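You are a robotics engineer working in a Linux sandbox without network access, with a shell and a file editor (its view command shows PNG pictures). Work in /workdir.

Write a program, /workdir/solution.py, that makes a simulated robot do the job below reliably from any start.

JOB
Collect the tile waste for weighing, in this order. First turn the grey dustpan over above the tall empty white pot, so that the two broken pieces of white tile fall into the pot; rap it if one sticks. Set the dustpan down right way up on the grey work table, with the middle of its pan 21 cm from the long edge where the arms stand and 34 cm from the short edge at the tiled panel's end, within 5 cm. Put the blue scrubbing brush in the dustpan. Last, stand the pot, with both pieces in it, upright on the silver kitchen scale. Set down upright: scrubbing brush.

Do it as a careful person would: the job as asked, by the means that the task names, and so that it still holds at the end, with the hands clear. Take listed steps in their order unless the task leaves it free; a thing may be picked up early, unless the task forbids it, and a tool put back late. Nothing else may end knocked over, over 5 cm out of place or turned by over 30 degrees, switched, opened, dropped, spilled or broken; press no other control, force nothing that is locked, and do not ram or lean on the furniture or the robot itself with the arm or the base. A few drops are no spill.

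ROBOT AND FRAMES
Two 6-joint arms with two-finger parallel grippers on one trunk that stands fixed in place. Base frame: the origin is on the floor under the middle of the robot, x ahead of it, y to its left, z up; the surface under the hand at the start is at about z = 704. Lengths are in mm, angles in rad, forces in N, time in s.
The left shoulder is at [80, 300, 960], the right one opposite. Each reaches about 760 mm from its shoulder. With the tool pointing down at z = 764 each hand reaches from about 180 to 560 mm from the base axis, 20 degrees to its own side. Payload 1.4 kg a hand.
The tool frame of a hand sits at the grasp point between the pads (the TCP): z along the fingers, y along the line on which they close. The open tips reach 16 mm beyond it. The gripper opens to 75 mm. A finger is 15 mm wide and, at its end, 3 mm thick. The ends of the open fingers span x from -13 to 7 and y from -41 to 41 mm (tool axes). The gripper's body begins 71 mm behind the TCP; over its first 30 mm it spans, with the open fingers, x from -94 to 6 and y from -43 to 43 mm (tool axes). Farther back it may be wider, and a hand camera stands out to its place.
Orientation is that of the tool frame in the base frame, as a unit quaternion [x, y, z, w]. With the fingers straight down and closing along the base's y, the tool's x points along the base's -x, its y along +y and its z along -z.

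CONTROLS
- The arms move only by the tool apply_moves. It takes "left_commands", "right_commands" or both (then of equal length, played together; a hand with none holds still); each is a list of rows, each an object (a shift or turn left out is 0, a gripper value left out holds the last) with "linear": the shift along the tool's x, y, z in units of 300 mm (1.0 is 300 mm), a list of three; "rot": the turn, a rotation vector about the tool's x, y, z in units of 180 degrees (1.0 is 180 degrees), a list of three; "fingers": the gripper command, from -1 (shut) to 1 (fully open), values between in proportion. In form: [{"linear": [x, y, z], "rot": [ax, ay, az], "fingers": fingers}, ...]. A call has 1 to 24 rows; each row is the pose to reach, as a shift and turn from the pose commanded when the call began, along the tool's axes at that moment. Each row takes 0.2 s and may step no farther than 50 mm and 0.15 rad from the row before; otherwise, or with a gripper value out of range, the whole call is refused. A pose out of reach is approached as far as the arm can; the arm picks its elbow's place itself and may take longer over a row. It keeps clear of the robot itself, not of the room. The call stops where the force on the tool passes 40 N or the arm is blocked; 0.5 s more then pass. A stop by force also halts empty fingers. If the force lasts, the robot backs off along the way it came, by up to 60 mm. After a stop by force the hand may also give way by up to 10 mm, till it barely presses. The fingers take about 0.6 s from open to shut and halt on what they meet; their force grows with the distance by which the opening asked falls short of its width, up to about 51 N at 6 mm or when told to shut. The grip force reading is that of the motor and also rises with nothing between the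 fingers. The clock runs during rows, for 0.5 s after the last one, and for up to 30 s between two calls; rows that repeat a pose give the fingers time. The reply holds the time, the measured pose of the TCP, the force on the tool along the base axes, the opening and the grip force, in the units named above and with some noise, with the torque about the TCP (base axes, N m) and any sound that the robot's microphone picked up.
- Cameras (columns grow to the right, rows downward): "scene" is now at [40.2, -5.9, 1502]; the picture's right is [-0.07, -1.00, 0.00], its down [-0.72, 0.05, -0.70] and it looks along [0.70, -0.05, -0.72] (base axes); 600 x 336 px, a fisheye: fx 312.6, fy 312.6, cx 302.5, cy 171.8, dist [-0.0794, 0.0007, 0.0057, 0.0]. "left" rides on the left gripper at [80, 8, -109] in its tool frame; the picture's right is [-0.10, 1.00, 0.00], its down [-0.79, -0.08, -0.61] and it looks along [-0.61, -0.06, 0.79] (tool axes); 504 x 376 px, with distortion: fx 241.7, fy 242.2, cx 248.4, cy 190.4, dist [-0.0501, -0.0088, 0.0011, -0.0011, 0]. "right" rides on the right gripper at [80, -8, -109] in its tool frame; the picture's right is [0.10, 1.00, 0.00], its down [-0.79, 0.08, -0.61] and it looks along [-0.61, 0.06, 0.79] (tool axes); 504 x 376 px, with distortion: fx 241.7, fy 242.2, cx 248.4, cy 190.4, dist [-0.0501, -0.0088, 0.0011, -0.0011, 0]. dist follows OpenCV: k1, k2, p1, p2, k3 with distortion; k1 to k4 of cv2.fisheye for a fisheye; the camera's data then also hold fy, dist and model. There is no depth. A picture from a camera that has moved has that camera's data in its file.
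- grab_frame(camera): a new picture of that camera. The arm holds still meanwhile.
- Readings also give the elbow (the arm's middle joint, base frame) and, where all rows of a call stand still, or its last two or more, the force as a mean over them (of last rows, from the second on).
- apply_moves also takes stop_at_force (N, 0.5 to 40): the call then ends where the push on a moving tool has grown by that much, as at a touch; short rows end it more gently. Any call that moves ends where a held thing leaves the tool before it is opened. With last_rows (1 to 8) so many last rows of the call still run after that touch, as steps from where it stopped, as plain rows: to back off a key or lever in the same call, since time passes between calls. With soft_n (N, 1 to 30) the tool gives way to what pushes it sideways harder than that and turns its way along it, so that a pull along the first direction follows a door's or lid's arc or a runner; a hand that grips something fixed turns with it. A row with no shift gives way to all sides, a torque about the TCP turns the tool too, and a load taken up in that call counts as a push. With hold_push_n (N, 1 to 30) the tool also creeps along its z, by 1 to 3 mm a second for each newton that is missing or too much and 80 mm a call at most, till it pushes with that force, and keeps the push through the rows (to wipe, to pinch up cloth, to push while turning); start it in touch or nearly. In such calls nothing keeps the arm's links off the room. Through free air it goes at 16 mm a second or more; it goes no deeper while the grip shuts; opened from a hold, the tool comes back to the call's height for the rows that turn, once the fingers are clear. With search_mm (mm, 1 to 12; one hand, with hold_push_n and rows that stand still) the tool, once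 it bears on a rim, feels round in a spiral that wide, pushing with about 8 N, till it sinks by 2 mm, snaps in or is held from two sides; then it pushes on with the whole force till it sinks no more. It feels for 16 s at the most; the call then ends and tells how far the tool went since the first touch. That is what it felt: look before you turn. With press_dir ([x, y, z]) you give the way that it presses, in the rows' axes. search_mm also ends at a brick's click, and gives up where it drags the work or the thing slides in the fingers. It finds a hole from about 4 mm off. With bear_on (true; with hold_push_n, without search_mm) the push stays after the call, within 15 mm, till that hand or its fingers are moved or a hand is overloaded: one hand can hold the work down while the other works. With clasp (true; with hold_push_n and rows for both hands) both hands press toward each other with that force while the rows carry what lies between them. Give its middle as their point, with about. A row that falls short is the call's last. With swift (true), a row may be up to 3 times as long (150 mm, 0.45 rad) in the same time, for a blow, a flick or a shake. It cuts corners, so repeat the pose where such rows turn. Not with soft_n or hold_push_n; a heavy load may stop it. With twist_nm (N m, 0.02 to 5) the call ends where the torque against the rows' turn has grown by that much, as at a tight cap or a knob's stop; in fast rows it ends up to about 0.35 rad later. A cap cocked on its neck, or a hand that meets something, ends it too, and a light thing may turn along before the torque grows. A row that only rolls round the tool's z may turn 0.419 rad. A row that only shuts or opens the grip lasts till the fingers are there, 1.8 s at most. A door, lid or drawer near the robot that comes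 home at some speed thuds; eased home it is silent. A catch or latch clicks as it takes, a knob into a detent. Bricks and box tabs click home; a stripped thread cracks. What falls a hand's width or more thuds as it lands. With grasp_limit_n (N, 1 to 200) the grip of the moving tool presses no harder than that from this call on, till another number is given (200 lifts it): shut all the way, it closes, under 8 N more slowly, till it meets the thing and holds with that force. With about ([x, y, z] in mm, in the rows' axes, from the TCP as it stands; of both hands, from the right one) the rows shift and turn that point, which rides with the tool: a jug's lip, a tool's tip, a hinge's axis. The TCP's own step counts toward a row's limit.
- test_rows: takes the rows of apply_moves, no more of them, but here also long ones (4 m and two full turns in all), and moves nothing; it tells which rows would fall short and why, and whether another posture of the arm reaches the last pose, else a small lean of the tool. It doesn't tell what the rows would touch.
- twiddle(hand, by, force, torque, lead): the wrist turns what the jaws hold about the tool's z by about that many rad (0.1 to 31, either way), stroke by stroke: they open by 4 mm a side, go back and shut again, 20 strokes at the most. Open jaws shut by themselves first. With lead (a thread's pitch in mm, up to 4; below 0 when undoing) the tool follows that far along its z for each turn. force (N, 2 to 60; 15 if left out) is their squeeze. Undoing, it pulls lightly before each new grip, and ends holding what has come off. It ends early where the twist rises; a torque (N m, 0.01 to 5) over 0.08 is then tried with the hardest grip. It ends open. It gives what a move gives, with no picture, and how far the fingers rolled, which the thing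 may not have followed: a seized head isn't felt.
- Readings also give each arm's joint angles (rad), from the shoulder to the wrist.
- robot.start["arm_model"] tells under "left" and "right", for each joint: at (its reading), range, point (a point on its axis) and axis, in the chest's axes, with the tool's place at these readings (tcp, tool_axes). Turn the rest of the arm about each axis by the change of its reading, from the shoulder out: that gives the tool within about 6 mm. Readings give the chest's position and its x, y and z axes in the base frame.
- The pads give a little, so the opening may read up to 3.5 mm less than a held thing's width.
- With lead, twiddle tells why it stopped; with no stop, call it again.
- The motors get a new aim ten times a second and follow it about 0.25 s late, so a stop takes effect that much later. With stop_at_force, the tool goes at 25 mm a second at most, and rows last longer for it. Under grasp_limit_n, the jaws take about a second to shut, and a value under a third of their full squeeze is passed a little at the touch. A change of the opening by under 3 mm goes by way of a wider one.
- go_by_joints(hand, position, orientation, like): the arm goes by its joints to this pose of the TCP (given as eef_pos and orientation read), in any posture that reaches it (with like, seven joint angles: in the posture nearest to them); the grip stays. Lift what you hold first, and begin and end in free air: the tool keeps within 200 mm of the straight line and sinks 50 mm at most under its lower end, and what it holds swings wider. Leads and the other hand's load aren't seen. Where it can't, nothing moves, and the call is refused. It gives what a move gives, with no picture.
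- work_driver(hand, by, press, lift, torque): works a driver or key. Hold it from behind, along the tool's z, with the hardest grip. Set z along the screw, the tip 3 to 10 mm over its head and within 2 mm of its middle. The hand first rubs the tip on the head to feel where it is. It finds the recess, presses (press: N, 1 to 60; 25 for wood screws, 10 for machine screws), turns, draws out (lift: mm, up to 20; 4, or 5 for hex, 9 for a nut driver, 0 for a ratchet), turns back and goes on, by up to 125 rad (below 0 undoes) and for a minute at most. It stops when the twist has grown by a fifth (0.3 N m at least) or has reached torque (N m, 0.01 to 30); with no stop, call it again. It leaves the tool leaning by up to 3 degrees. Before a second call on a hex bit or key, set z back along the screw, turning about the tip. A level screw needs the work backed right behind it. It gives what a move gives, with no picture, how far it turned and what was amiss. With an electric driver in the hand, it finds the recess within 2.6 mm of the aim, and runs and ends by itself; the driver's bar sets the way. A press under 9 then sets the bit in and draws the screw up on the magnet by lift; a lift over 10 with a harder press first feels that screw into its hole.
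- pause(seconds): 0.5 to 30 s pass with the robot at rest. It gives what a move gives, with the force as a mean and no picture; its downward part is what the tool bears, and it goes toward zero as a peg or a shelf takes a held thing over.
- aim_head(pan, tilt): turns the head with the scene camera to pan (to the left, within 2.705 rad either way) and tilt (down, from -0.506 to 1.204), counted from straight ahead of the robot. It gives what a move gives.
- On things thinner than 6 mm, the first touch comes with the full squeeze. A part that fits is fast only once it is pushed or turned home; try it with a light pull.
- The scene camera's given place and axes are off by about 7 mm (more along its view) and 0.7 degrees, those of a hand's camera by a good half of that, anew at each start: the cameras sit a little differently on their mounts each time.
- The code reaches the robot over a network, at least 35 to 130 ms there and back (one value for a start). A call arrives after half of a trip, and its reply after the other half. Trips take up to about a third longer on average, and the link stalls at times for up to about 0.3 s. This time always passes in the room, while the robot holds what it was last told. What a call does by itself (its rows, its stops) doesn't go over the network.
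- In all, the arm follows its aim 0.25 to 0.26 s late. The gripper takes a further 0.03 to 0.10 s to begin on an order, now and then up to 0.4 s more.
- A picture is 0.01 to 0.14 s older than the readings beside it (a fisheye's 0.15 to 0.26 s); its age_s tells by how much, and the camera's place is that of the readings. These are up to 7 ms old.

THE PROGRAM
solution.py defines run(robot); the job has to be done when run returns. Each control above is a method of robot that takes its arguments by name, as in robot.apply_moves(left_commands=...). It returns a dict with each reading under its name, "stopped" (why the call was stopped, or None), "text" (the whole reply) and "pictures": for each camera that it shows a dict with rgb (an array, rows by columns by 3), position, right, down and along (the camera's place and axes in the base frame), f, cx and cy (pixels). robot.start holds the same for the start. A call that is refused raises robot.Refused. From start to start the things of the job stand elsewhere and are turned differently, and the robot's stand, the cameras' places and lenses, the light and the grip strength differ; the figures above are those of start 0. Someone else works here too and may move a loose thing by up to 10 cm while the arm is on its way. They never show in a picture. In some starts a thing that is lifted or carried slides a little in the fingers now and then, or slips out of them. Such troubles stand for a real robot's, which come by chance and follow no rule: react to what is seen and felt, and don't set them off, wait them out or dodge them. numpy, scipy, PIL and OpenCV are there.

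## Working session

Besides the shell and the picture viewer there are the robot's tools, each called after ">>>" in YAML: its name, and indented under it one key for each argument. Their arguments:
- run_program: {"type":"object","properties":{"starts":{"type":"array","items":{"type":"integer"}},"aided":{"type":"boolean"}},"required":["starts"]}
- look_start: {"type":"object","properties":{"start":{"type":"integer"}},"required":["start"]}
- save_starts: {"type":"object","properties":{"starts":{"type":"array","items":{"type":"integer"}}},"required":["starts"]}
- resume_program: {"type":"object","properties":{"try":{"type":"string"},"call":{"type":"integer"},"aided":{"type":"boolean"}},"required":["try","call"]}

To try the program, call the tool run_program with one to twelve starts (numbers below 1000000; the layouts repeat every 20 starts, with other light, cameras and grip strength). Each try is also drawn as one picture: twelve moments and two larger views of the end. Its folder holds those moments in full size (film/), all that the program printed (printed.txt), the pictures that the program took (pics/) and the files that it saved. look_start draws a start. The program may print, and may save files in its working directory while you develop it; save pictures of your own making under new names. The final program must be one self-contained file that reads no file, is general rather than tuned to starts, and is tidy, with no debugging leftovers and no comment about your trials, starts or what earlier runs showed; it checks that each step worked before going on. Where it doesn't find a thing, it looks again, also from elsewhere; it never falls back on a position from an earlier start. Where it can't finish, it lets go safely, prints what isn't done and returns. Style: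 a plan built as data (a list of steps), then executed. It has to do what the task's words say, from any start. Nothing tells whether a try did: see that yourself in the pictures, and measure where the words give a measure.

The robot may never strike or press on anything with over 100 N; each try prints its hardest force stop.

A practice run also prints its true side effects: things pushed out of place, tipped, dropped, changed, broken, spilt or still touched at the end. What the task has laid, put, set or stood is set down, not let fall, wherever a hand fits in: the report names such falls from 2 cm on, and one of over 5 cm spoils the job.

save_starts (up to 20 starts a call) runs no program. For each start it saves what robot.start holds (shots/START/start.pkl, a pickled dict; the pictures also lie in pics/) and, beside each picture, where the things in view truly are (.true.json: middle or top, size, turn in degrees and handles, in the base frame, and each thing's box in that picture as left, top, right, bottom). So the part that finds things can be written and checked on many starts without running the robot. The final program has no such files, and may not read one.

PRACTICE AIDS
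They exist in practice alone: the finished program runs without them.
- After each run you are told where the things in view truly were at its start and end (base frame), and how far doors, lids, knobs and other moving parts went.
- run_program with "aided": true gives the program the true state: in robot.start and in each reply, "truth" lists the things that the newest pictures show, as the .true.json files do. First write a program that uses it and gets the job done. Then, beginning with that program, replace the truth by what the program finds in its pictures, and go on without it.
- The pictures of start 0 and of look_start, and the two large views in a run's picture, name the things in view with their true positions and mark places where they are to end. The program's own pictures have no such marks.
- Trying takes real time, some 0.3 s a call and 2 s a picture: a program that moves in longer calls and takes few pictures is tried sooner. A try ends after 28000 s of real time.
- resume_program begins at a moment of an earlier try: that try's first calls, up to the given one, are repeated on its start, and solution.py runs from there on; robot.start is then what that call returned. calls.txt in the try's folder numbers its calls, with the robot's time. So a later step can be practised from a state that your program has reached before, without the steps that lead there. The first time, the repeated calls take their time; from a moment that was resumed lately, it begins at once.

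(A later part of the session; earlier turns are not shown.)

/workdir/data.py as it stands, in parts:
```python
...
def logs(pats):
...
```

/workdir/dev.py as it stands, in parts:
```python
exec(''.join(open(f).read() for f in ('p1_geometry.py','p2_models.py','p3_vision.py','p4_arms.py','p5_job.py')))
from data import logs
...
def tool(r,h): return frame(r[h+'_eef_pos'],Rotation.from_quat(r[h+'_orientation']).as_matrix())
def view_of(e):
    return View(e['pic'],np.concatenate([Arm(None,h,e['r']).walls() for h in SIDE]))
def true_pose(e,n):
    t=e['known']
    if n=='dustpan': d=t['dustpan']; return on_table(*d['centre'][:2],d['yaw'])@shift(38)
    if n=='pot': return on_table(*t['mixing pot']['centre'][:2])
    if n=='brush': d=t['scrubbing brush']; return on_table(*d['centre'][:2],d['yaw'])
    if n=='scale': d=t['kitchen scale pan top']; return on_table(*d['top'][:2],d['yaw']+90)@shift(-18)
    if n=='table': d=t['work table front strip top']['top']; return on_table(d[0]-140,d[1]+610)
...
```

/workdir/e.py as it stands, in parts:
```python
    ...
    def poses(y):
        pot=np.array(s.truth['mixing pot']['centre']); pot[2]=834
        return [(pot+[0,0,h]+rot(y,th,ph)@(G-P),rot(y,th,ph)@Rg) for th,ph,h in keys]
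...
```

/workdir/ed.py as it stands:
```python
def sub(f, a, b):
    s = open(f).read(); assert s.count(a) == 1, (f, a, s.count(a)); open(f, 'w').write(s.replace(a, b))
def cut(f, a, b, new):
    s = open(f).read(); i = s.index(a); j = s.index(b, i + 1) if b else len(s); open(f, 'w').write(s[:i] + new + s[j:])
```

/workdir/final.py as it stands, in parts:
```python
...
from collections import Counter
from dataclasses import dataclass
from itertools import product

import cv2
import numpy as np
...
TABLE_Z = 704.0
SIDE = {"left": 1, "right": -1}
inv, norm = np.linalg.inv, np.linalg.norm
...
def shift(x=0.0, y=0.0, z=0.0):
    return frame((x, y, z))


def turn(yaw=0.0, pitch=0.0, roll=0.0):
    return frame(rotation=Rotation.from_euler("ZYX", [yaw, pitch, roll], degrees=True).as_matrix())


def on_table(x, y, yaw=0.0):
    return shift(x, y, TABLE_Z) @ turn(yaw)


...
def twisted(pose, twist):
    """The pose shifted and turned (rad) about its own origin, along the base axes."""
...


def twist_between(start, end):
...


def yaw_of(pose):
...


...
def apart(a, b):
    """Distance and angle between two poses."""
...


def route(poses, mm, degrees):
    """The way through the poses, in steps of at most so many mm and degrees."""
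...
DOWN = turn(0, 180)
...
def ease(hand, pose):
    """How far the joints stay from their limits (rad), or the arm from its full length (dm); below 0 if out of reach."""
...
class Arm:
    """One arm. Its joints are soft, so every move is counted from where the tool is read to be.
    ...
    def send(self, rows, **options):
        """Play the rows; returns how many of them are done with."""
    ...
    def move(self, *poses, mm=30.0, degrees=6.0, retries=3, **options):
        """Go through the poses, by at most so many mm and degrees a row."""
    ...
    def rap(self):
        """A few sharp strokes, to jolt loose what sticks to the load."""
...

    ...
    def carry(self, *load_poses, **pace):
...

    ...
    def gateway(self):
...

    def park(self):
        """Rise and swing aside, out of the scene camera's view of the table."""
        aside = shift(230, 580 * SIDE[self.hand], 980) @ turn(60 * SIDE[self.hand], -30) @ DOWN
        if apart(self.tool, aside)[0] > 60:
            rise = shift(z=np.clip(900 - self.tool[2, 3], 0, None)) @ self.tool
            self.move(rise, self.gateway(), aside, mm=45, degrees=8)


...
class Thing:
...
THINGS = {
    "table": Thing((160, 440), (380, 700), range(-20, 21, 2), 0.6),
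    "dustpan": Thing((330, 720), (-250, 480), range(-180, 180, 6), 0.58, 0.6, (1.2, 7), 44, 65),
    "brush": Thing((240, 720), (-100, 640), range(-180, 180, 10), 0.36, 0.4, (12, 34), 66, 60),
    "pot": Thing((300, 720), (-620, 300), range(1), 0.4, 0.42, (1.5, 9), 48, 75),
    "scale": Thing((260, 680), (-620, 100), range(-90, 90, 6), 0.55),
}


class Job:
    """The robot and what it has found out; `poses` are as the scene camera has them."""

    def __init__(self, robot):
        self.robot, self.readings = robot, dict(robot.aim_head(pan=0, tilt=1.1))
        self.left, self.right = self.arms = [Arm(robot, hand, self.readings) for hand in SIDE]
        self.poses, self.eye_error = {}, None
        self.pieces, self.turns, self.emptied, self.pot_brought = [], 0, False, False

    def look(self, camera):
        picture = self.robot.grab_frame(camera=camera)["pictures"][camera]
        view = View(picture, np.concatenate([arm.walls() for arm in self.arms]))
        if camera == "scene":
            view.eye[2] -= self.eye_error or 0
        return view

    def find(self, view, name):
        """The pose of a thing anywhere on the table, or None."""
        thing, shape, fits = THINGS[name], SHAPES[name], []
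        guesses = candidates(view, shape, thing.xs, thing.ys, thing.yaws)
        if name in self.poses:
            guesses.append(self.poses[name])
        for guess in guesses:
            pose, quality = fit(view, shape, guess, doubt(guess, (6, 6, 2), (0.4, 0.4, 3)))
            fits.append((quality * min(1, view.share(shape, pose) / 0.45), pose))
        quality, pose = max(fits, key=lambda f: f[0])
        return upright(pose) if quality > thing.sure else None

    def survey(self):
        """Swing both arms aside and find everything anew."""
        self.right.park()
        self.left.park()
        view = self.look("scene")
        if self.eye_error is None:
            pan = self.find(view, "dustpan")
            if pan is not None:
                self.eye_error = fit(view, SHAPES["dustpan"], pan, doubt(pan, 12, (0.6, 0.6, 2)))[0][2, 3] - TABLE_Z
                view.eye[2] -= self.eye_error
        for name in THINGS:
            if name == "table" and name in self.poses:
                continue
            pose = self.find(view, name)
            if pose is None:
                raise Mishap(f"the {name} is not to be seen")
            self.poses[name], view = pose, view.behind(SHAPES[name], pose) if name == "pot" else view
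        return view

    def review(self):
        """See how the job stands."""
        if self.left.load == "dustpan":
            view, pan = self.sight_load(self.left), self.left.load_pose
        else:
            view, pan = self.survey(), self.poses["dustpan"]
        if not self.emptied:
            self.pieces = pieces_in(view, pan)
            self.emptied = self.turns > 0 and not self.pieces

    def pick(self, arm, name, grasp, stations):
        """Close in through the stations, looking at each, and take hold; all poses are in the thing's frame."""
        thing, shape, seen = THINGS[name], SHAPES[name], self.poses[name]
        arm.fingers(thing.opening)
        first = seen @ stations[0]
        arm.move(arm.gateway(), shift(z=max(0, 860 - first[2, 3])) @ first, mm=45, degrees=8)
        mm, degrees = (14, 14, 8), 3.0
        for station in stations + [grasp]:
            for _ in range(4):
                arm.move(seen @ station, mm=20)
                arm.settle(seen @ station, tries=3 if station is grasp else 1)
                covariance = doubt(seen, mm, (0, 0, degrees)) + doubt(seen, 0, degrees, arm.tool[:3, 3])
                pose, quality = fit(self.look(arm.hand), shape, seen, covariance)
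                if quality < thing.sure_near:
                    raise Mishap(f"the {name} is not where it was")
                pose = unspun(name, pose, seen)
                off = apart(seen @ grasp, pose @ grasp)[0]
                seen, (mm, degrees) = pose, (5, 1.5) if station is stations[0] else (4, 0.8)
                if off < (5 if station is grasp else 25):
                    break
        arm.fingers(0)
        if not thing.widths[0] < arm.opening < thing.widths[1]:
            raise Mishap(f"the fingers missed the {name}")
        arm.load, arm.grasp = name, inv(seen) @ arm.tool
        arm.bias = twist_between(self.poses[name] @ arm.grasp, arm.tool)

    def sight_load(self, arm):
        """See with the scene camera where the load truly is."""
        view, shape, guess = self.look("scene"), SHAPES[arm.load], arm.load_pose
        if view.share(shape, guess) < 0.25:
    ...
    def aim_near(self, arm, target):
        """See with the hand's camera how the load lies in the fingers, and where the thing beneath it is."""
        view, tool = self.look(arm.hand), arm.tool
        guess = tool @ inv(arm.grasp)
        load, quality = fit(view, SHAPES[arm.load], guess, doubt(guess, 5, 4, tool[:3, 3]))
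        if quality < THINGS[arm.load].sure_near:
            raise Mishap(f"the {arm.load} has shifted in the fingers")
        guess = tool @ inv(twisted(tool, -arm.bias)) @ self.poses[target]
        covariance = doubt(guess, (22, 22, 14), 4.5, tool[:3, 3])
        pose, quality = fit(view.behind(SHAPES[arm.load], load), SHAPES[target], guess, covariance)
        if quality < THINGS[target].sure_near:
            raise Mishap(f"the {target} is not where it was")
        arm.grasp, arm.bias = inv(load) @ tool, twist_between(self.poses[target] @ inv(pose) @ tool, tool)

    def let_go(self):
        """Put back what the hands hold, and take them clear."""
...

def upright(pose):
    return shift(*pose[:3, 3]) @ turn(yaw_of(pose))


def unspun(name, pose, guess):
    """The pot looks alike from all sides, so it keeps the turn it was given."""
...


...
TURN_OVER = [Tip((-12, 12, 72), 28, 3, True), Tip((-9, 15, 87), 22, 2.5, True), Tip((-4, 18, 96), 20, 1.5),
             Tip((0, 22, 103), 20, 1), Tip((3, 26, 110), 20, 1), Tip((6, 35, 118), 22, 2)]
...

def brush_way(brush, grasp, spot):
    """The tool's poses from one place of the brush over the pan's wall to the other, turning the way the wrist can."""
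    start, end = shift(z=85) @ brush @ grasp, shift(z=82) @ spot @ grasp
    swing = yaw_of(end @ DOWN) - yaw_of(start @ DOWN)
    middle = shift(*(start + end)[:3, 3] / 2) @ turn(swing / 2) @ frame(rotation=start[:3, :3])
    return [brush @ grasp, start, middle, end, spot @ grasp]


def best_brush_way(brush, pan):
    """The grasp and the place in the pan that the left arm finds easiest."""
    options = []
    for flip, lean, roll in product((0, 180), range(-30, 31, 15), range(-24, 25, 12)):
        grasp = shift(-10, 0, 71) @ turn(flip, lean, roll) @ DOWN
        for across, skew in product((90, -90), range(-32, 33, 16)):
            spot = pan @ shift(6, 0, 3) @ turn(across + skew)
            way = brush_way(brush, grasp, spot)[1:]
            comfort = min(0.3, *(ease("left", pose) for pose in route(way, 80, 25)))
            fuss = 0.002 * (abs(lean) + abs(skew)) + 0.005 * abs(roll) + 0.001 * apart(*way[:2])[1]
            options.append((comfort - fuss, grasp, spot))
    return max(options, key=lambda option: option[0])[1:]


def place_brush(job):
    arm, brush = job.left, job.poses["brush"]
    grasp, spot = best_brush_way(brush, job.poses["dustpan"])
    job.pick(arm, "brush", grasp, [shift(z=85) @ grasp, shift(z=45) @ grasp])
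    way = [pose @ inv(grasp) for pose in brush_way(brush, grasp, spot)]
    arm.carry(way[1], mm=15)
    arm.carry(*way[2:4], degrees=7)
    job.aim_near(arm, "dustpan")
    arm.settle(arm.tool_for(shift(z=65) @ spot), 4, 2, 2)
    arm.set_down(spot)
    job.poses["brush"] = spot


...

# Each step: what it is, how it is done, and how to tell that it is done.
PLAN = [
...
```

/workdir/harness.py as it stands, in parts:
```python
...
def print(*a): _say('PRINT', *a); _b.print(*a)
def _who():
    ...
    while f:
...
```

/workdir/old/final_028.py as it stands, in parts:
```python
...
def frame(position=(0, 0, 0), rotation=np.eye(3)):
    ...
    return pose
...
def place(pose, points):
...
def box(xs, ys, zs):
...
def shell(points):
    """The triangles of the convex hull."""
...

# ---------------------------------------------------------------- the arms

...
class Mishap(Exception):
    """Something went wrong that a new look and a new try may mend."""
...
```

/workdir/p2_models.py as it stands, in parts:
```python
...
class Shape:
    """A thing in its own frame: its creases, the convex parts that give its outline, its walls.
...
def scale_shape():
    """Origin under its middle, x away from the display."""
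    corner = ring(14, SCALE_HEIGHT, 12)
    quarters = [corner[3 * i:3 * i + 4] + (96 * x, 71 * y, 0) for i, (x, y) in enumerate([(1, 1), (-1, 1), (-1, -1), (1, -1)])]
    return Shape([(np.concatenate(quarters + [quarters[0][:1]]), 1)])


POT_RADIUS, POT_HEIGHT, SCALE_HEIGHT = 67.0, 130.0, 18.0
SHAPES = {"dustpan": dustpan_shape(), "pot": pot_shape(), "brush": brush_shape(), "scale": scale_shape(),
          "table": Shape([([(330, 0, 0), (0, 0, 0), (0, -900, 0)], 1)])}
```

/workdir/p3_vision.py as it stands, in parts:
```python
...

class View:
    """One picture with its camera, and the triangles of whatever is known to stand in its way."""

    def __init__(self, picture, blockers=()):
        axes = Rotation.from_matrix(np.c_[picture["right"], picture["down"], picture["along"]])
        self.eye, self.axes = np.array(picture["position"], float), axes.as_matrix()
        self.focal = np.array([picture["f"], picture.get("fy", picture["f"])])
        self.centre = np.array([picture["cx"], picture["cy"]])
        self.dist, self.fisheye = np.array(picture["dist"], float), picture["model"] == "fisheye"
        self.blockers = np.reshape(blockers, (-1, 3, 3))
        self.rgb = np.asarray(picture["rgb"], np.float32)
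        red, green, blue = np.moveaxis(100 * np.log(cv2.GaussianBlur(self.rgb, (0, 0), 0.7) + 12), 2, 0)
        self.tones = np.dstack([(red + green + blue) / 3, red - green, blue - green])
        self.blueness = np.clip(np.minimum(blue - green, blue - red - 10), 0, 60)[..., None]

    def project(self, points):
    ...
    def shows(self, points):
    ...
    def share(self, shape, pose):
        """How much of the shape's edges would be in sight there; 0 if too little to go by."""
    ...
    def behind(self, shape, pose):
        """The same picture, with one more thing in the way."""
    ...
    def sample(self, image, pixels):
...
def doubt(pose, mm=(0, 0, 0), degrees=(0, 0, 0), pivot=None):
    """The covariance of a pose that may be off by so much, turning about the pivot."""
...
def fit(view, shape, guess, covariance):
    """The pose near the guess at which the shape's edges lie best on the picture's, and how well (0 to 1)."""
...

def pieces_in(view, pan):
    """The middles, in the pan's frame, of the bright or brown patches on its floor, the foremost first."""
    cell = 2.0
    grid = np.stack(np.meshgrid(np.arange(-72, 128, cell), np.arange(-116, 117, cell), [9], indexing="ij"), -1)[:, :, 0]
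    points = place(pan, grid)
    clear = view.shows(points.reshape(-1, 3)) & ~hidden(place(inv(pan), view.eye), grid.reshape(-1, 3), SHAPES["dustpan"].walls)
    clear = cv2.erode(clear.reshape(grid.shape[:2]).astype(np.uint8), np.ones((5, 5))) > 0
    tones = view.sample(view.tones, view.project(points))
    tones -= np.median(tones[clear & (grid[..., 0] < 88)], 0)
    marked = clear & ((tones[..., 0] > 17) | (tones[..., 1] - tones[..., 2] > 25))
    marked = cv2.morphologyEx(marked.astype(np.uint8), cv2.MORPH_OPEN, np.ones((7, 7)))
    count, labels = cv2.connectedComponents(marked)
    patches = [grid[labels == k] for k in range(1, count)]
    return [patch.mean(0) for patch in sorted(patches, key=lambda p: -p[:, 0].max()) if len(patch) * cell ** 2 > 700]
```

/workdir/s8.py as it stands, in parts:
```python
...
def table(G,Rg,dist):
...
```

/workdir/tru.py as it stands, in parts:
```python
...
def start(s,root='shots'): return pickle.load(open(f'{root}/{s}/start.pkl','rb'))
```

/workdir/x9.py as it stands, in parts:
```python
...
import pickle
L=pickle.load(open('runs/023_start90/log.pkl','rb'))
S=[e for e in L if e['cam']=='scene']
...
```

```bash
cd /workdir && cat > e8.py <<'E'
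from ed import *
f='p3_vision.py'
cut(f,'def pieces_in(view, pan):',None,'''def patches(view, floor, xs, ys):
    """The white or brown patches as large as a piece of tile on a grey floor, as points in its frame."""
    cell = 2.0
    grid = np.stack(np.meshgrid(np.arange(*xs, cell), np.arange(*ys, cell), [9], indexing="ij"), -1)[:, :, 0]
    points = place(floor, grid)
    clear = cv2.erode(np.array([view.shows(row) for row in points], np.uint8), np.ones((5, 5))) > 0
    if not clear.any():
        raise Mishap("the view is blocked")
    grey, red, blue = np.moveaxis(view.sample(view.tones, view.project(points)), 2, 0)
    grey, warmth = grey - np.median(grey[clear]), red - blue - np.median((red - blue)[clear])
    marked = cv2.morphologyEx(np.uint8(clear & ((grey > 17) | (warmth > 25))), cv2.MORPH_OPEN, np.ones((7, 7)))
    count, labels = cv2.connectedComponents(marked)
    return [patch for patch in (grid[labels == k] for k in range(1, count)) if len(patch) * cell ** 2 > 700]


def pieces_in(view, pan):
    """The middles of the pieces in the pan, in its frame, the foremost first."""
    found = patches(view.behind(SHAPES["dustpan"], pan), pan, (-72, 128), (-116, 117))
    return [patch.mean(0) for patch in sorted(found, key=lambda patch: -patch[:, 0].max())]
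''')
f='p2_models.py'
sub(f,'''    return Shape([(np.concatenate(quarters + [quarters[0][:1]]), 1)])''','''    body = box([-114, 114], [-89, 89], [0, SCALE_HEIGHT])
    return Shape([(np.concatenate(quarters + [quarters[0][:1]]), 1)], walls=[shell(body)])''')
E
python3 e8.py && cat > x15.py <<'E'
from dev import *
s=open('old/final_028.py').read(); exec(s[s.index('def pieces_in'):s.index('# ---------------------------------------------------------------- the arms')].replace('pieces_in','old_pieces'))
n=0; t=0
for e in logs(['028*','027*','026*','025*','029*']):
    if 'pan' not in e: continue
    v=View(e['pic'],e['blockers']); v.eye=e['eye']; a=old_pieces(v,e['pan']); t0=time.time(); b=pieces_in(v,e['pan']); t+=time.time()-t0; n+=1
    if len(a)!=len(b) or (a and np.abs(np.array(a)-b).max()>4): print(e['id'],e['tag'],np.round(a).tolist(),np.round(b).tolist())
print(n,t/n)
E
python3 x15.py
```

```text
028_start127:12 review/sight_load [] [[44.0, -63.0, 9.0]]
028_start130:20 review/sight_load [] [[49.0, -71.0, 9.0]]
027_start121:16 review/sight_load [] [[49.0, -70.0, 9.0], [48.0, -30.0, 9.0]]
027_start124:11 review/sight_load [] [[42.0, -62.0, 9.0]]
026_start110:17 review/sight_load [] [[50.0, -61.0, 9.0]]
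026_start112:18 review/sight_load [] [[51.0, -71.0, 9.0]]
026_start116:16 review/sight_load [] [[51.0, -74.0, 9.0]]
026_start118:14 review/sight_load [] [[53.0, -55.0, 9.0]]
026_start120:11 review/sight_load [] [[41.0, -50.0, 9.0]]
026_start121:16 review/sight_load [] [[43.0, -60.0, 9.0]]
026_start122:16 review/sight_load [] [[43.0, -65.0, 9.0]]
025_start104:11 review/sight_load [] [[46.0, -62.0, 9.0]]
029_start1:10 review/survey [[66.0, -39.0, 9.0], [-13.0, -42.0, 9.0]] [[66.0, -57.0, 9.0], [-7.0, -51.0, 9.0], [-28.0, 72.0, 9.0]]
136 0.12414722407565397
```

```bash
cd /workdir && cat > x15.py <<'E'
from dev import *
def levels(view,pan,mode):
    cell=2.; grid=np.stack(np.meshgrid(np.arange(-72,128,cell),np.arange(-116,117,cell),[9],indexing='ij'),-1)[:,:,0]; pts=place(pan,grid)
    v=view.behind(SHAPES['dustpan'],pan); clear=cv2.erode(v.shows(pts.reshape(-1,3)).reshape(grid.shape[:2]).astype('u1'),np.ones((5,5)))>0
    g=view.sample(view.tones,view.project(pts))[...,0]
    ref=np.median(g[clear&(grid[...,0]<88)]) if mode==0 else np.percentile(g[clear],mode)
    out=[]
    for th in range(4,80):
        m=cv2.morphologyEx(np.uint8(clear&(g-ref>th)),cv2.MORPH_OPEN,np.ones((7,7))); c,l=cv2.connectedComponents(m)
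        out.append(sum((l==k).sum()*4>700 for k in range(1,c)))
    out=np.array(out); return (np.nonzero(out)[0].max()+4 if out.any() else 0),ref
R={}
for e in logs(['028*','027*','026*','025*']):
    if 'pan' not in e: continue
    v=View(e['pic'],e['blockers']); v.eye=e['eye']; K=e['known']
    inpan=[n for n in('tri','quad') if n in e['truth'] and np.hypot(*(np.array(K[n]['centre'])-K['mixing pot']['centre'])[:2])+3*max(0,K[n]['centre'][2]-800)>62]
    R.setdefault((e['tag'][-16:],len(inpan)),[]).append([levels(v,e['pan'],m)[0] for m in(0,60,70)])
for k,x in R.items(): x=np.array(x); print(k,len(x),'min',x.min(0),'med',np.median(x,0),'max',x.max(0))
E
python3 x15.py
```

```text
('review/survey', 2) 51 min [20 20 18] med [32. 32. 30.] max [44 44 41]
('y_pan/sight_load', 0) 1 min [5 7 4] med [5. 7. 4.] max [5 7 4]
('eview/sight_load', 0) 32 min [5 5 0] med [10. 11.  6.] max [16 17  9]
('y_pan/sight_load', 1) 31 min [37 41 35] med [42. 44. 41.] max [47 49 46]
```

```bash
cd /workdir && python3 - <<'E'
from ed import *
f='p3_vision.py'
sub(f,'grey - np.median(grey[clear])','grey - np.percentile(grey[clear], 70)')
sub(f,'(grey > 17)','(grey > 13)')
E
cat > x16.py <<'E'
from dev import *
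s=open('old/final_028.py').read(); exec(s[s.index('def pieces_in'):s.index('# ---------------------------------------------------------------- the arms')].replace('pieces_in','old_pieces'))
n=0; t=0
for e in logs(['028*','027*','026*','025*','024*','029*']):
    if 'pan' not in e: continue
    v=View(e['pic'],e['blockers']); v.eye=e['eye']; a=old_pieces(v,e['pan']); t0=time.time(); b=pieces_in(v,e['pan']); t+=time.time()-t0; n+=1
    if len(a)!=len(b) or (a and np.abs(np.array(a)-b).max()>5): print(e['id'],e['tag'],np.round(a).tolist(),np.round(b).tolist())
print(n,t/n)
def on_table_patches(e):
    v=view_of(e); v.eye=e.get('eye',v.eye)
    for n in('dustpan','pot','brush','scale'):
        F=[f for f in e['fits'] if f[0]==n]; T=max(F,key=lambda f:f[4])[3] if F else true_pose(e,n)
        v=v.behind(SHAPES[n],T)
    return [(p.mean(0)[:2].round(),len(p)*4) for p in patches(v,true_pose(e,'table'),(10,560),(-900,-10))]
import itertools
for r,g in itertools.groupby(logs(['028*','023_start90']),key=lambda e:e['id'].split(':')[0]):
    S=[e for e in g if 'survey' in e['tag']]
    for e in(S[0],S[-1]): print(e['id'],*[f'{p}{a}' for p,a in on_table_patches(e)])
E
python3 x16.py
```

```text
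136 0.11297177041278166
028_start123:0 [ 230. -496.]2512 [ 309. -493.]2068 [412. -87.]21412 [ 362. -692.]928 [ 378. -840.]4384 [ 525. -212.]14068
028_start123:32 [413. -87.]21456 [ 363. -692.]936 [ 378. -841.]4356 [ 524. -214.]12688
028_start125:0 [ 231. -363.]2720 [ 309. -363.]2428 [415. -98.]21952 [ 405. -854.]5636 [ 375. -736.]6196 [ 528. -228.]14748
028_start125:25 [414. -98.]21972 [ 361. -560.]728 [ 405. -854.]5448 [ 375. -736.]6256 [ 527. -245.]12856 [528. -24.]836
028_start126:0 [ 231. -380.]2728 [ 309. -379.]2372 [ 414. -106.]22708 [ 362. -581.]840 [ 380. -757.]6632 [ 415. -876.]5088 [ 523. -223.]15484
028_start126:25 [ 414. -106.]22760 [ 361. -581.]796 [ 380. -757.]6644 [ 418. -876.]4680 [ 523. -222.]14540
028_start127:0 [ 257. -469.]2624 [ 336. -468.]2212 [407. -96.]21616 [ 388. -668.]880 [ 403. -829.]5268 [ 520. -216.]14924 [ 554. -592.]2088
028_start127:26 [407. -96.]21664 [ 389. -668.]900 [ 403. -829.]5308 [ 519. -218.]14060 [ 554. -591.]2072
028_start128:0 [ 191. -461.]2492 [ 269. -459.]2208 [ 325. -660.]964 [ 344. -825.]5516 [407. -89.]21732 [ 517. -211.]13084
028_start128:35 [ 325. -660.]968 [ 344. -826.]5468 [406. -89.]22028 [ 516. -212.]12608
028_start129:0 [423. -95.]22288 [ 402. -665.]864 [ 420. -843.]4340 [ 535. -215.]15400
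028_start129:32 [423. -95.]22388 [ 402. -665.]920 [ 417. -828.]5748 [ 535. -217.]14544
028_start130:0 [ 222. -434.]2464 [ 300. -433.]2136 [407. -96.]21656 [ 353. -631.]748 [ 368. -817.]5472 [ 518. -217.]13992 [ 552. -583.]2728
028_start130:35 [407. -96.]21660 [ 351. -632.]852 [ 366. -807.]6172 [ 518. -215.]13104 [ 552. -584.]2604
028_start131:0 [ 239. -426.]2856 [ 317. -426.]2492 [ 425. -101.]22864 [ 384. -803.]6416 [ 536. -223.]15588
028_start131:25 [ 425. -101.]22856 [ 369. -626.]740 [ 384. -803.]6388 [ 535. -225.]14512
028_start133:0 [ 279. -469.]2620 [ 357. -467.]2308 [420. -93.]22084 [ 411. -669.]884 [ 431. -845.]4072 [ 533. -221.]15384
028_start133:35 [420. -93.]22120 [ 411. -669.]880 [ 428. -830.]5408 [ 533. -230.]13020
028_start134:0 [ 236. -389.]2828 [ 314. -388.]2552 [ 422. -100.]23116 [ 366. -587.]804 [ 384. -761.]6560 [ 419. -877.]4912 [ 531. -215.]14680
028_start134:27 [ 422. -101.]23124 [ 366. -587.]796 [ 384. -761.]6600 [ 421. -878.]4588 [ 531. -216.]13876
028_start135:0 [ 218. -386.]2600 [ 294. -387.]2296 [ 401. -111.]22400 [ 363. -764.]6392 [ 396. -880.]4436 [ 510. -229.]14424 [ 551. -605.]3416
028_start135:26 [ 401. -112.]22428 [ 347. -588.]788 [ 363. -764.]6448 [ 396. -880.]4252 [ 509. -230.]13320 [ 551. -607.]3316
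028_start140:0 [ 226. -426.]2728 [ 305. -425.]2296 [ 414. -106.]22860 [ 370. -803.]6172 [ 524. -250.]12452 [526. -30.]1192 [ 555. -585.]1216
028_start140:26 [ 414. -106.]22828 [ 355. -627.]772 [ 370. -803.]6180 [ 523. -293.]9096 [ 526. -111.]2496 [525. -29.]988
023_start90:0 [ 222. -438.]2604 [ 300. -436.]2288 [ 403. -100.]21560 [ 374. -824.]5440 [ 515. -221.]14720 [ 553. -590.]2444
023_start90:48 [ 403. -100.]21472 [ 354. -635.]852 [ 372. -813.]6304 [ 515. -219.]14000 [ 553. -589.]2368
```

```bash
cd /workdir && cat > e8.py <<'E'
from ed import *
f='p3_vision.py'
cut(f,'def patches(view, floor',None,'''def floor_tones(view, floor, xs, ys):
    """Points a tile's thickness over a flat floor, in its frame, and how light and how warm each looks (NaN if hidden)."""
    grid = np.stack(np.meshgrid(np.arange(*xs, CELL), np.arange(*ys, CELL), [9], indexing="ij"), -1)[:, :, 0]
    points = place(floor, grid)
    clear = cv2.erode(np.array([view.shows(row) for row in points], np.uint8), np.ones((5, 5))) > 0
    if not clear.any():
        raise Mishap("the view is blocked")
    light, red, blue = np.where(clear, np.moveaxis(view.sample(view.tones, view.project(points)), 2, 0), np.nan)
    return grid, light - np.nanpercentile(light, 70), red - blue - np.nanmedian(red - blue)


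def patches(grid, marked, least):
    """The marked patches of at least so many square mm."""
    count, labels = cv2.connectedComponents(cv2.morphologyEx(np.uint8(marked), cv2.MORPH_OPEN, np.ones((7, 7))))
    return [patch for patch in (grid[labels == k] for k in range(1, count)) if len(patch) * CELL ** 2 > least]


def pieces_in(view, pan):
    """The middles of the pieces in the pan, in its frame, the foremost first; they are white on top, brown beneath."""
    grid, light, warmth = floor_tones(view.behind(SHAPES["dustpan"], pan), pan, (-72, 128), (-116, 117))
    found = patches(grid, (light > 13) | (warmth > 25), 700)
    return [patch.mean(0) for patch in sorted(found, key=lambda patch: -patch[:, 0].max())]


def new_pieces_on(table, before, after):
    """The white or brown patches that have turned up on the table between two views."""
    (grid, old, _), (_, light, warmth) = (floor_tones(view, table, (10, 480), (-900, -10)) for view in (before, after))
    white, brown = light - np.fmax(old, 0) > 15, (light - np.fmin(old, 0) < -30) & (warmth > 12)
    return patches(grid, white | brown, 1500)
''')
sub(f,'''class View:''','''CELL = 2.0


class View:''')
E
python3 e8.py; cat > x16.py <<'E'
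from dev import *
def full_view(e):
    v=view_of(e); v.eye=e.get('eye',v.eye)
    for n in('dustpan','pot','brush','scale'):
        F=[f for f in e['fits'] if f[0]==n]; T=max(F,key=lambda f:f[4])[3] if F else true_pose(e,n)
        v=v.behind(SHAPES[n],T)
    return v
import itertools,sys
ims=[]
for r,g in itertools.groupby(logs(sys.argv[1:]),key=lambda e:e['id'].split(':')[0]):
    S=[e for e in g if 'survey' in e['tag']]; a=full_view(S[0]); T=true_pose(S[0],'table'); t0=time.time(); out=r
    for e in S[-1:]:
        b=full_view(e); P=new_pieces_on(T,a,b); out+=str([(p.mean(0)[:2].round().tolist(),len(p)*4) for p in P])
        (grid, old, _), (_, light, warmth) = (floor_tones(view, T, (10, 480), (-900, -10)) for view in (a, b))
        w=[th for th in range(2,40) if patches(grid,light-np.fmax(old,0)>th,1500)]; d=[th for th in range(2,90,2) if patches(grid,(light-np.fmin(old,0)<-th)&(warmth>12),1500)]
        out+=f" white {max(w or [0])} brown {max(d or [0])}"
    print(out,flush=True)
E
time python3 x16.py '028*' '027*' '026*' '023_start90'
```

```text
028_start123[] white 4 brown 2
028_start125[] white 4 brown 0
028_start126[] white 2 brown 0
028_start127[] white 4 brown 0
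028_start128[] white 3 brown 0
028_start129[] white 4 brown 2
028_start130[] white 4 brown 0
028_start131[] white 2 brown 2
028_start133[] white 6 brown 4
028_start134[] white 2 brown 0
028_start135[] white 4 brown 0
028_start140[] white 4 brown 0
027_start119[] white 3 brown 0
027_start121[] white 5 brown 2
027_start123[([229.0, -876.0], 3004)] white 30 brown 2
027_start124[] white 5 brown 2
026_start109[] white 5 brown 4
026_start110[] white 2 brown 0
026_start111[] white 4 brown 0
026_start112[] white 5 brown 2
026_start116[] white 5 brown 2
026_start117[] white 3 brown 2
026_start118[] white 4 brown 0
026_start119[] white 3 brown 0
026_start120[] white 5 brown 2
026_start121[] white 5 brown 0
026_start122[] white 3 brown 0
026_start123[] white 4 brown 0
023_start90[([342.0, -555.0], 2472)] white 4 brown 40
real	3m30.116s
user	6m49.954s
sys	0m1.402s
```

```bash
cd /workdir && cat > x17.py <<'E'
from dev import *
import itertools,re,glob
# hand-camera fit qualities and biases in recent runs
Q={}
B={}
for r,g in itertools.groupby(logs(['028*','027*','026*','025*']),key=lambda e:e['id'].split(':')[0]):
    g=list(g); P={}
    for i,e in enumerate(g):
        if e['cam']=='scene':
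            for n in SHAPES:
                F=[f for f in e['fits'] if f[0]==n]
                if F and 'survey' in e['tag']: P[n]=max(F,key=lambda f:f[4])[3]
            continue
        for f in e['fits']: Q.setdefault((e['tag'].split('/')[-1],f[0]),[]).append(f[4])
        if 'pick' in e['tag'] and 'pick' not in g[min(i+1,len(g)-1)]['tag'] and e['fits'][-1][4]>.5:
            n=e['fits'][-1][0]; seen=e['fits'][-1][3]; H=tool(e['r'],e['cam']); home=upright(P[n])
            if n=='pot': home=shift(*home[:3,3]); seen=unspun(n,seen,home)
            B.setdefault(n,[]).append(twist_between(home@inv(seen)@H,H)*np.r_[1,1,1,57.3,57.3,57.3])
np.set_printoptions(precision=2)
for k,q in Q.items(): print(k,len(q),np.percentile(q,[0,3,10,50]))
np.set_printoptions(precision=1)
for k,b in B.items(): print(k,len(b),np.min(b,0),np.max(b,0),np.std(b,0))
E
python3 x17.py
```

```text
('pick', 'pot') 159 [0.06 0.54 0.58 0.63]
('pick', 'dustpan') 112 [0.62 0.66 0.68 0.72]
('pick', 'brush') 152 [0.   0.27 0.6  0.72]
('aim_near', 'brush') 18 [0.59 0.61 0.63 0.71]
('aim_near', 'dustpan') 18 [0.44 0.48 0.61 0.7 ]
pot 45 [-14.6 -19.  -15.8  -2.2  -5.4  -0.1] [14.3 16.6 14.4  3.1  3.4  0.1] [5.4 8.8 6.6 1.3 2.4 0. ]
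dustpan 33 [-23.9 -26.8 -13.1  -4.   -6.1  -4.7] [11.4 11.2 26.5  4.   5.1  3.1] [ 8.4 10.4  9.4  2.   2.6  2.1]
brush 42 [-20.3 -33.2 -10.   -2.1  -5.3  -7.2] [12.3  8.6  9.7  7.6  5.5  6. ] [ 9.2 12.2  4.9  2.   2.5  2.8]
```

```bash
cd /workdir && cat > e8.py <<'E'
from ed import *
f='p3_vision.py'
sub(f,'light - np.fmax(old, 0) > 15, (light - np.fmin(old, 0) < -30)','light - np.fmax(old, 0) > 12, (light - np.fmin(old, 0) < -20)')
f='p1_geometry.py'
sub(f,'from dataclasses import dataclass\n','from contextlib import suppress\nfrom dataclasses import dataclass\n')
sub(f,'from itertools import product\n','from itertools import product\nfrom typing import Callable\n')
f='p4_arms.py'
sub(f,'''    def park(self):''','''    def look_out(self):
        """Hold the hand's camera high over its half of the table."""
        self.move(self.gateway(), shift(310, 210 * SIDE[self.hand], 1000) @ DOWN, mm=45, degrees=8)

    def park(self):''')
f='p5_job.py'
cut(f,'class Job:','    def look(self, camera):','''class Places(dict):
    """The poses of the things that have been found, as the scene camera has them."""

    def __missing__(self, name):
        raise Mishap(f"the {name} is not to be seen")


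class Job:
    """The robot and what it has found out."""

    def __init__(self, robot):
        self.robot, self.readings = robot, dict(robot.aim_head(**HEAD_AIM))
        self.left, self.right = self.arms = [Arm(robot, hand, self.readings) for hand in SIDE]
        self.poses, self.eye_error, self.table_views = Places(), None, []
        self.pieces, self.turns, self.emptied, self.pot_brought = [], 0, False, False

''')
sub(f,'''    "scale": Thing((260, 680), (-620, 100), range(-90, 90, 6), 0.55),
}
''','''    "scale": Thing((260, 680), (-620, 100), range(-90, 90, 6), 0.55),
}
HEAD_AIM = {"pan": 0.0, "tilt": 1.1}
''')
cut(f,'        for guess in guesses:','    def review(self):','''        for guess in guesses:
            covariance = doubt(guess, (6, 6, 2), (0.4, 0.4, 3)) + (0 if view.fisheye else doubt(guess, 12, 3, view.eye))
            pose, quality = fit(view, shape, guess, covariance)
            fits.append((quality * min(1, view.share(shape, pose) / 0.45), pose))
        quality, pose = max(fits, key=lambda f: f[0])
        return upright(pose) if quality > (thing.sure if view.fisheye else 0.58) else None

    def search(self, name):
        """Look for a thing from elsewhere: with the head turned, then with each hand's camera."""
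        for pan in (0.4, -0.4):
            self.robot.aim_head(pan=pan, tilt=0.85)
            pose = self.find(self.look("scene"), name)
            self.robot.aim_head(**HEAD_AIM)
            if pose is not None:
                return pose
        for arm in self.arms if THINGS[name].sure_near else ():
            arm.look_out()
            pose = self.find(self.look(arm.hand), name)
            arm.park()
            if pose is not None:
                return on_table(*pose[:2, 3], yaw_of(pose))
        return None

    def survey(self):
        """Swing both arms aside and find everything anew."""
        self.right.park()
        self.left.park()
        view = self.look("scene")
        if self.eye_error is None:
            pan = self.find(view, "dustpan")
            if pan is not None:
                self.eye_error = fit(view, SHAPES["dustpan"], pan, doubt(pan, 12, (0.6, 0.6, 2)))[0][2, 3] - TABLE_Z
                view.eye[2] -= self.eye_error
        bare = view
        for name in THINGS:
            if name == "table" and name in self.poses:
                continue
            pose = self.find(bare if name == "scale" else view, name)
            pose = self.search(name) if pose is None else pose
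            if pose is None:
                self.poses.pop(name, None)
            else:
                self.poses[name], bare = pose, bare.behind(SHAPES[name], pose)
        self.table_views[1:] = [bare]
        return view

''')
cut(f,'''                covariance = doubt(seen, mm, (0, 0, degrees))''','''                off = apart(seen''','''                covariance = doubt(seen, mm, (0, 0, degrees)) + doubt(seen, 0, degrees, arm.tool[:3, 3])
                pose = unspun(name, fit_near(self.look(arm.hand), name, seen, covariance), seen)
''')
sub(f,'thing, shape, seen = THINGS[name], SHAPES[name], self.poses[name]','thing, seen = THINGS[name], self.poses[name]')
sub(f,'''        arm.bias = twist_between(self.poses[name] @ arm.grasp, arm.tool)

''','''        arm.bias = twist_between(self.poses[name] @ arm.grasp, arm.tool)
        if apart(self.poses[name], seen)[1] > 12:  # it leant on something: too much for the readings' error
            arm.bias[3:] = 0

''')
cut(f,'''        load, quality = fit(view, SHAPES[arm.load], guess''','''        arm.grasp, arm.bias = inv(load)''','''        load = fit_near(view, arm.load, guess, doubt(guess, 5, 4, tool[:3, 3]))
        guess = tool @ inv(twisted(tool, -arm.bias)) @ self.poses[target]
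        pose = fit_near(view.behind(SHAPES[arm.load], load), target, guess, doubt(guess, (22, 22, 14), 4.5, tool[:3, 3]))
''')
sub(f,'''def upright(pose):''','''def fit_near(view, name, guess, covariance):
    """A thing's pose by a hand's camera; if it fits but poorly, it may lean more than was thought."""
    pose, quality = fit(view, SHAPES[name], guess, covariance)
    if quality < 0.6:
        leaning, better = fit(view, SHAPES[name], pose, covariance + doubt(pose, 4, 10, place(pose, (0, 0, 40))))
        if better > max(quality + 0.1, 0.55):
            return leaning
    if quality < THINGS[name].sure_near:
        raise Mishap(f"the {name} is not where it was")
    return pose


def upright(pose):''')
cut(f,'def brush_way(','def best_brush_way','''def brush_way(brush, grasp, spot):
    """Up, round the way the wrist can turn, and then endways over the pan's wall."""
    lifted, swing = shift(z=80) @ brush, yaw_of(spot @ grasp @ DOWN) - yaw_of(brush @ grasp @ DOWN)
    return [lifted, lifted @ turn(swing / 2), lifted @ turn(swing), shift(z=80) @ spot]


''')
sub(f,'way = brush_way(brush, grasp, spot)[1:]','way = [pose @ grasp for pose in brush_way(brush, grasp, spot) + [spot]]')
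sub(f,'''    way = [pose @ inv(grasp) for pose in brush_way(brush, grasp, spot)]
    arm.carry(way[1], mm=15)
    arm.carry(*way[2:4], degrees=7)
''','''    way = brush_way(brush, grasp, spot)
    arm.carry(way[0], mm=15)
    arm.carry(*way[1:], degrees=7)
''')
cut(f,'# Each step: what it is',None,'''@dataclass(frozen=True)
class Step:
    title: str
    do: Callable
    is_done: Callable


PLAN = [
    Step("bring the pot within the left arm's range", bring_pot_near, pot_is_near),
    Step("turn the dustpan over above the pot", empty_pan, pan_is_empty),
    Step("set the dustpan down at its place", place_pan, pan_is_placed),
    Step("put the brush in the dustpan", place_brush, brush_is_in_pan),
    Step("stand the pot on the scale", weigh_pot, pot_is_on_scale),
]
TRIES = 8


def run(robot):
    """After every step and every mishap, look again and take the first step that is not done or was broken off."""
    job, to_do, begun, troubled, tries = Job(robot), list(PLAN), None, False, Counter()
    while to_do and tries[to_do[0]] < TRIES:
        try:
            if troubled:
                job.let_go()
            job.review()
            to_do, troubled = list(PLAN), False
            while to_do and to_do[0] is not begun and to_do[0].is_done(job):
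                to_do.pop(0)
            if to_do:
                begun = to_do[0]
                begun.do(job)
                begun = None
        except Mishap as mishap:
            print(f"Trouble: {mishap}.")
            troubled = True
        tries.update(to_do[:1])
    undone = [step.title for step in to_do]
    with suppress(Mishap):
        job.let_go()
        if new_pieces_on(job.poses["table"], job.table_views[0], job.table_views[-1]):
            undone.insert(0, "get both pieces into the pot (one lies on the table)")
    print("Not done: " + "; ".join(undone) if undone else "Done.")
''')
E
python3 e8.py && ./mk.sh && python3 - <<'E'
from dev import *
for h in SIDE: print(ease(h,shift(310,210*SIDE[h],1000)@DOWN))
E
cat > exp2.py <<'E'

# forced troubles: blind scene camera for some finds, slip of the brush at the wall, a rap
_mode = [None]; _cnt = Counter()
_find2 = Job.find
def _blind(s, view, name):
    if _mode[0] == 'blind':
        _cnt[name] += 1
        lim = {'table': 1, 'scale': 2}.get(name, 99)
        if view.fisheye and _cnt[name] <= lim and 'survey' in _who() + _sys._getframe(2).f_code.co_name + _sys._getframe(1).f_code.co_name and len(s.table_views) == 0 and not (name == 'dustpan' and _cnt[name] == 1): return None
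    return _find2(s, view, name)
Job.find = _blind
_carry = Arm.carry
def _c(arm, *poses, **k):
    if _mode[0] == 'slip' and arm.load == 'brush' and len(poses) == 3 and _cnt['slip'] < 1:
        _cnt['slip'] += 1; pan = _J[0].poses['dustpan']; off = _rng[0].uniform(-50, 60)
        path = route(list(poses[1:]), 5, 3)
        end = min(path, key=lambda p: abs(place(inv(pan), p[:3, 3])[1] - 122 - off))
        _carry(arm, *poses[:2], end, **k); print('forced slip', round(off), (place(inv(pan), end[:3, 3])).round())
        arm.load = None; arm.send([{"fingers": arm.opening / 37.5 - .5}] * 2); raise Mishap('the brush left the fingers')
    return _carry(arm, *poses, **k)
Arm.carry = _c
_rng = [None]; _run2 = _run
def _run(robot):
    _rng[0] = np.random.default_rng(int(abs(robot.start['left_eef_pos'][0] * 1000)))
    _mode[0] = MODE
    _run2(robot)
E
(cat final.py harness.py; echo 'MODE="blind"'; cat exp2.py; cat <<'E'
_tp = tip_pan
def tip_pan(job, tips, spout):
    _tp(job, tips, spout)
    if tips is TURN_OVER: job.left.rap()
E
) > solution.py && python3 -c "import solution"
```

```text
1011 final.py
0.1298012072954775
0.1298012072954775
```

>>> run_program:
  starts: [141,142,148]
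  aided: true

```text
start 141: the program ran to its end; ended at 255 s after 161 calls; force stops 0; side effects: none; picture: runs/030_start141/film.png
truly, at the start (base frame, mm): dustpan middle [542.0, 70.0, 736.0], turned 0.0 degrees; mixing pot middle [516.0, -196.0, 769.0], turned -126.0 degrees; broken tile piece middle [650.0, 27.0, 714.0], turned -90.0 degrees; broken tile piece middle [562.0, 35.0, 711.0], turned -90.0 degrees; work table front strip top [480.0, -70.0, 704.0], turned -90.0 degrees; scrubbing brush middle [520.0, 443.0, 746.0], turned 116.0 degrees; dustpan top [580.0, 70.0, 709.0], turned 0.0 degrees; kitchen scale pan top [498.0, -400.0, 722.0], turned -90.0 degrees; kitchen scale middle [480.0, -400.0, 713.0], turned -90.0 degrees; kitchen scale tare button middle [394.0, -455.0, 723.0], slid to -0.0 (shut 0.0, open 2.0); rubber mallet middle [700.0, -310.0, 733.0], turned -87.0 degrees; tiling sponge middle [730.0, 425.0, 727.0]
truly, at the end (base frame, mm): dustpan middle [508.0, 194.0, 736.0], turned -1.0 degrees; mixing pot middle [502.0, -405.0, 787.0], turned -171.0 degrees; work table front strip top [480.0, -70.0, 704.0], turned -90.0 degrees; scrubbing brush middle [551.0, 201.0, 750.0], turned 89.0 degrees; dustpan top [546.0, 194.0, 709.0], turned -1.0 degrees; kitchen scale pan top [498.0, -400.0, 722.0], turned -90.0 degrees; kitchen scale tare button middle [394.0, -455.0, 723.0], slid to -0.0 (shut 0.0, open 2.0); lifter lever middle [459.0, -740.0, 766.0], turned to 48.0 degrees (shut 48.0, open 0.0); suction lifter middle [480.0, -740.0, 760.0], turned -90.0 degrees; kitchen scale middle [480.0, -400.0, 713.0], turned -90.0 degrees
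truly, parts that move: kitchen scale tare button slides from 0 (shut) to 2 (open) mm: -0 at the start, -0 to -0 on the way, -0 at the end; lifter lever turns from 48 (shut) to 0 (open) degrees: 48 at the start, 48 to 48 on the way, 48 at the end
Done.

start 142: the program ran to its end; ended at 246 s after 162 calls; force stops 0; side effects: none; picture: runs/030_start142/film.png
truly, at the start (base frame, mm): dustpan middle [442.0, 148.0, 736.0], turned 0.0 degrees; mixing pot middle [438.0, -151.0, 769.0], turned 176.0 degrees; broken tile piece middle [550.0, 105.0, 714.0], turned -90.0 degrees; broken tile piece middle [462.0, 113.0, 711.0], turned -90.0 degrees; work table front strip top [380.0, -70.0, 704.0], turned -90.0 degrees; scrubbing brush middle [320.0, 444.0, 746.0], turned -31.0 degrees; dustpan top [480.0, 148.0, 709.0], turned 0.0 degrees; kitchen scale pan top [398.0, -322.0, 722.0], turned -90.0 degrees; kitchen scale middle [380.0, -322.0, 713.0], turned -90.0 degrees; kitchen scale tare button middle [294.0, -377.0, 723.0], slid to -0.0 (shut 0.0, open 2.0); rubber mallet middle [600.0, -232.0, 733.0], turned -87.0 degrees; tiling sponge middle [630.0, 425.0, 727.0]; notched spreader middle [600.0, -624.0, 739.0], turned -86.0 degrees
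truly, at the end (base frame, mm): dustpan middle [414.0, 192.0, 736.0], turned -1.0 degrees; mixing pot middle [408.0, -330.0, 787.0], turned 146.0 degrees; broken tile piece middle [422.0, -339.0, 737.0], turned 70.0 degrees; work table front strip top [380.0, -70.0, 704.0], turned -90.0 degrees; scrubbing brush middle [456.0, 188.0, 750.0], turned -75.0 degrees; dustpan top [452.0, 192.0, 709.0], turned -1.0 degrees; lifter lever middle [359.0, -740.0, 766.0], turned to 48.0 degrees (shut 48.0, open 0.0); suction lifter middle [380.0, -740.0, 760.0], turned -90.0 degrees; kitchen scale middle [380.0, -322.0, 713.0], turned -90.0 degrees
truly, parts that move: kitchen scale tare button slides from 0 (shut) to 2 (open) mm: -0 at the start, -0 to -0 on the way, -0 at the end; lifter lever turns from 48 (shut) to 0 (open) degrees: 48 at the start, 48 to 48 on the way, 48 at the end
Done.

start 148: the program ran to its end; ended at 268 s after 166 calls; force stops 0; side effects: none; picture: runs/030_start148/film.png
truly, at the start (base frame, mm): dustpan middle [507.0, 50.0, 736.0], turned 0.0 degrees; mixing pot middle [448.0, -222.0, 769.0], turned 39.0 degrees; broken tile piece middle [615.0, 7.0, 714.0], turned -90.0 degrees; broken tile piece middle [527.0, 15.0, 711.0], turned -90.0 degrees; work table front strip top [480.0, -120.0, 704.0], turned -90.0 degrees; scrubbing brush middle [554.0, 377.0, 746.0], turned 155.0 degrees; dustpan top [545.0, 50.0, 709.0], turned 0.0 degrees; kitchen scale pan top [463.0, -420.0, 722.0], turned -90.0 degrees; kitchen scale middle [445.0, -420.0, 713.0], turned -90.0 degrees; kitchen scale tare button middle [359.0, -475.0, 723.0], slid to -0.0 (shut 0.0, open 2.0); rubber mallet middle [665.0, -330.0, 733.0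], turned -87.0 degrees; tiling sponge middle [730.0, 375.0, 727.0]
truly, at the end (base frame, mm): dustpan middle [519.0, 140.0, 736.0], turned -1.0 degrees; mixing pot middle [477.0, -434.0, 787.0], turned 1.0 degrees; work table front strip top [480.0, -120.0, 704.0], turned -90.0 degrees; scrubbing brush middle [576.0, 135.0, 750.0], turned 90.0 degrees; dustpan top [557.0, 140.0, 709.0], turned -1.0 degrees; kitchen scale pan top [463.0, -420.0, 722.0], turned -90.0 degrees; kitchen scale tare button middle [359.0, -475.0, 723.0], slid to -0.0 (shut 0.0, open 2.0); kitchen scale middle [445.0, -420.0, 713.0], turned -90.0 degrees; lifter lever middle [459.0, -790.0, 766.0], turned to 48.0 degrees (shut 48.0, open 0.0); suction lifter middle [480.0, -790.0, 760.0], turned -90.0 degrees
truly, parts that move: kitchen scale tare button slides from 0 (shut) to 2 (open) mm: -0 at the start, -0 to -0 on the way, -0 at the end; lifter lever turns from 48 (shut) to 0 (open) degrees: 48 at the start, 48 to 48 on the way, 48 at the end
Done.
```

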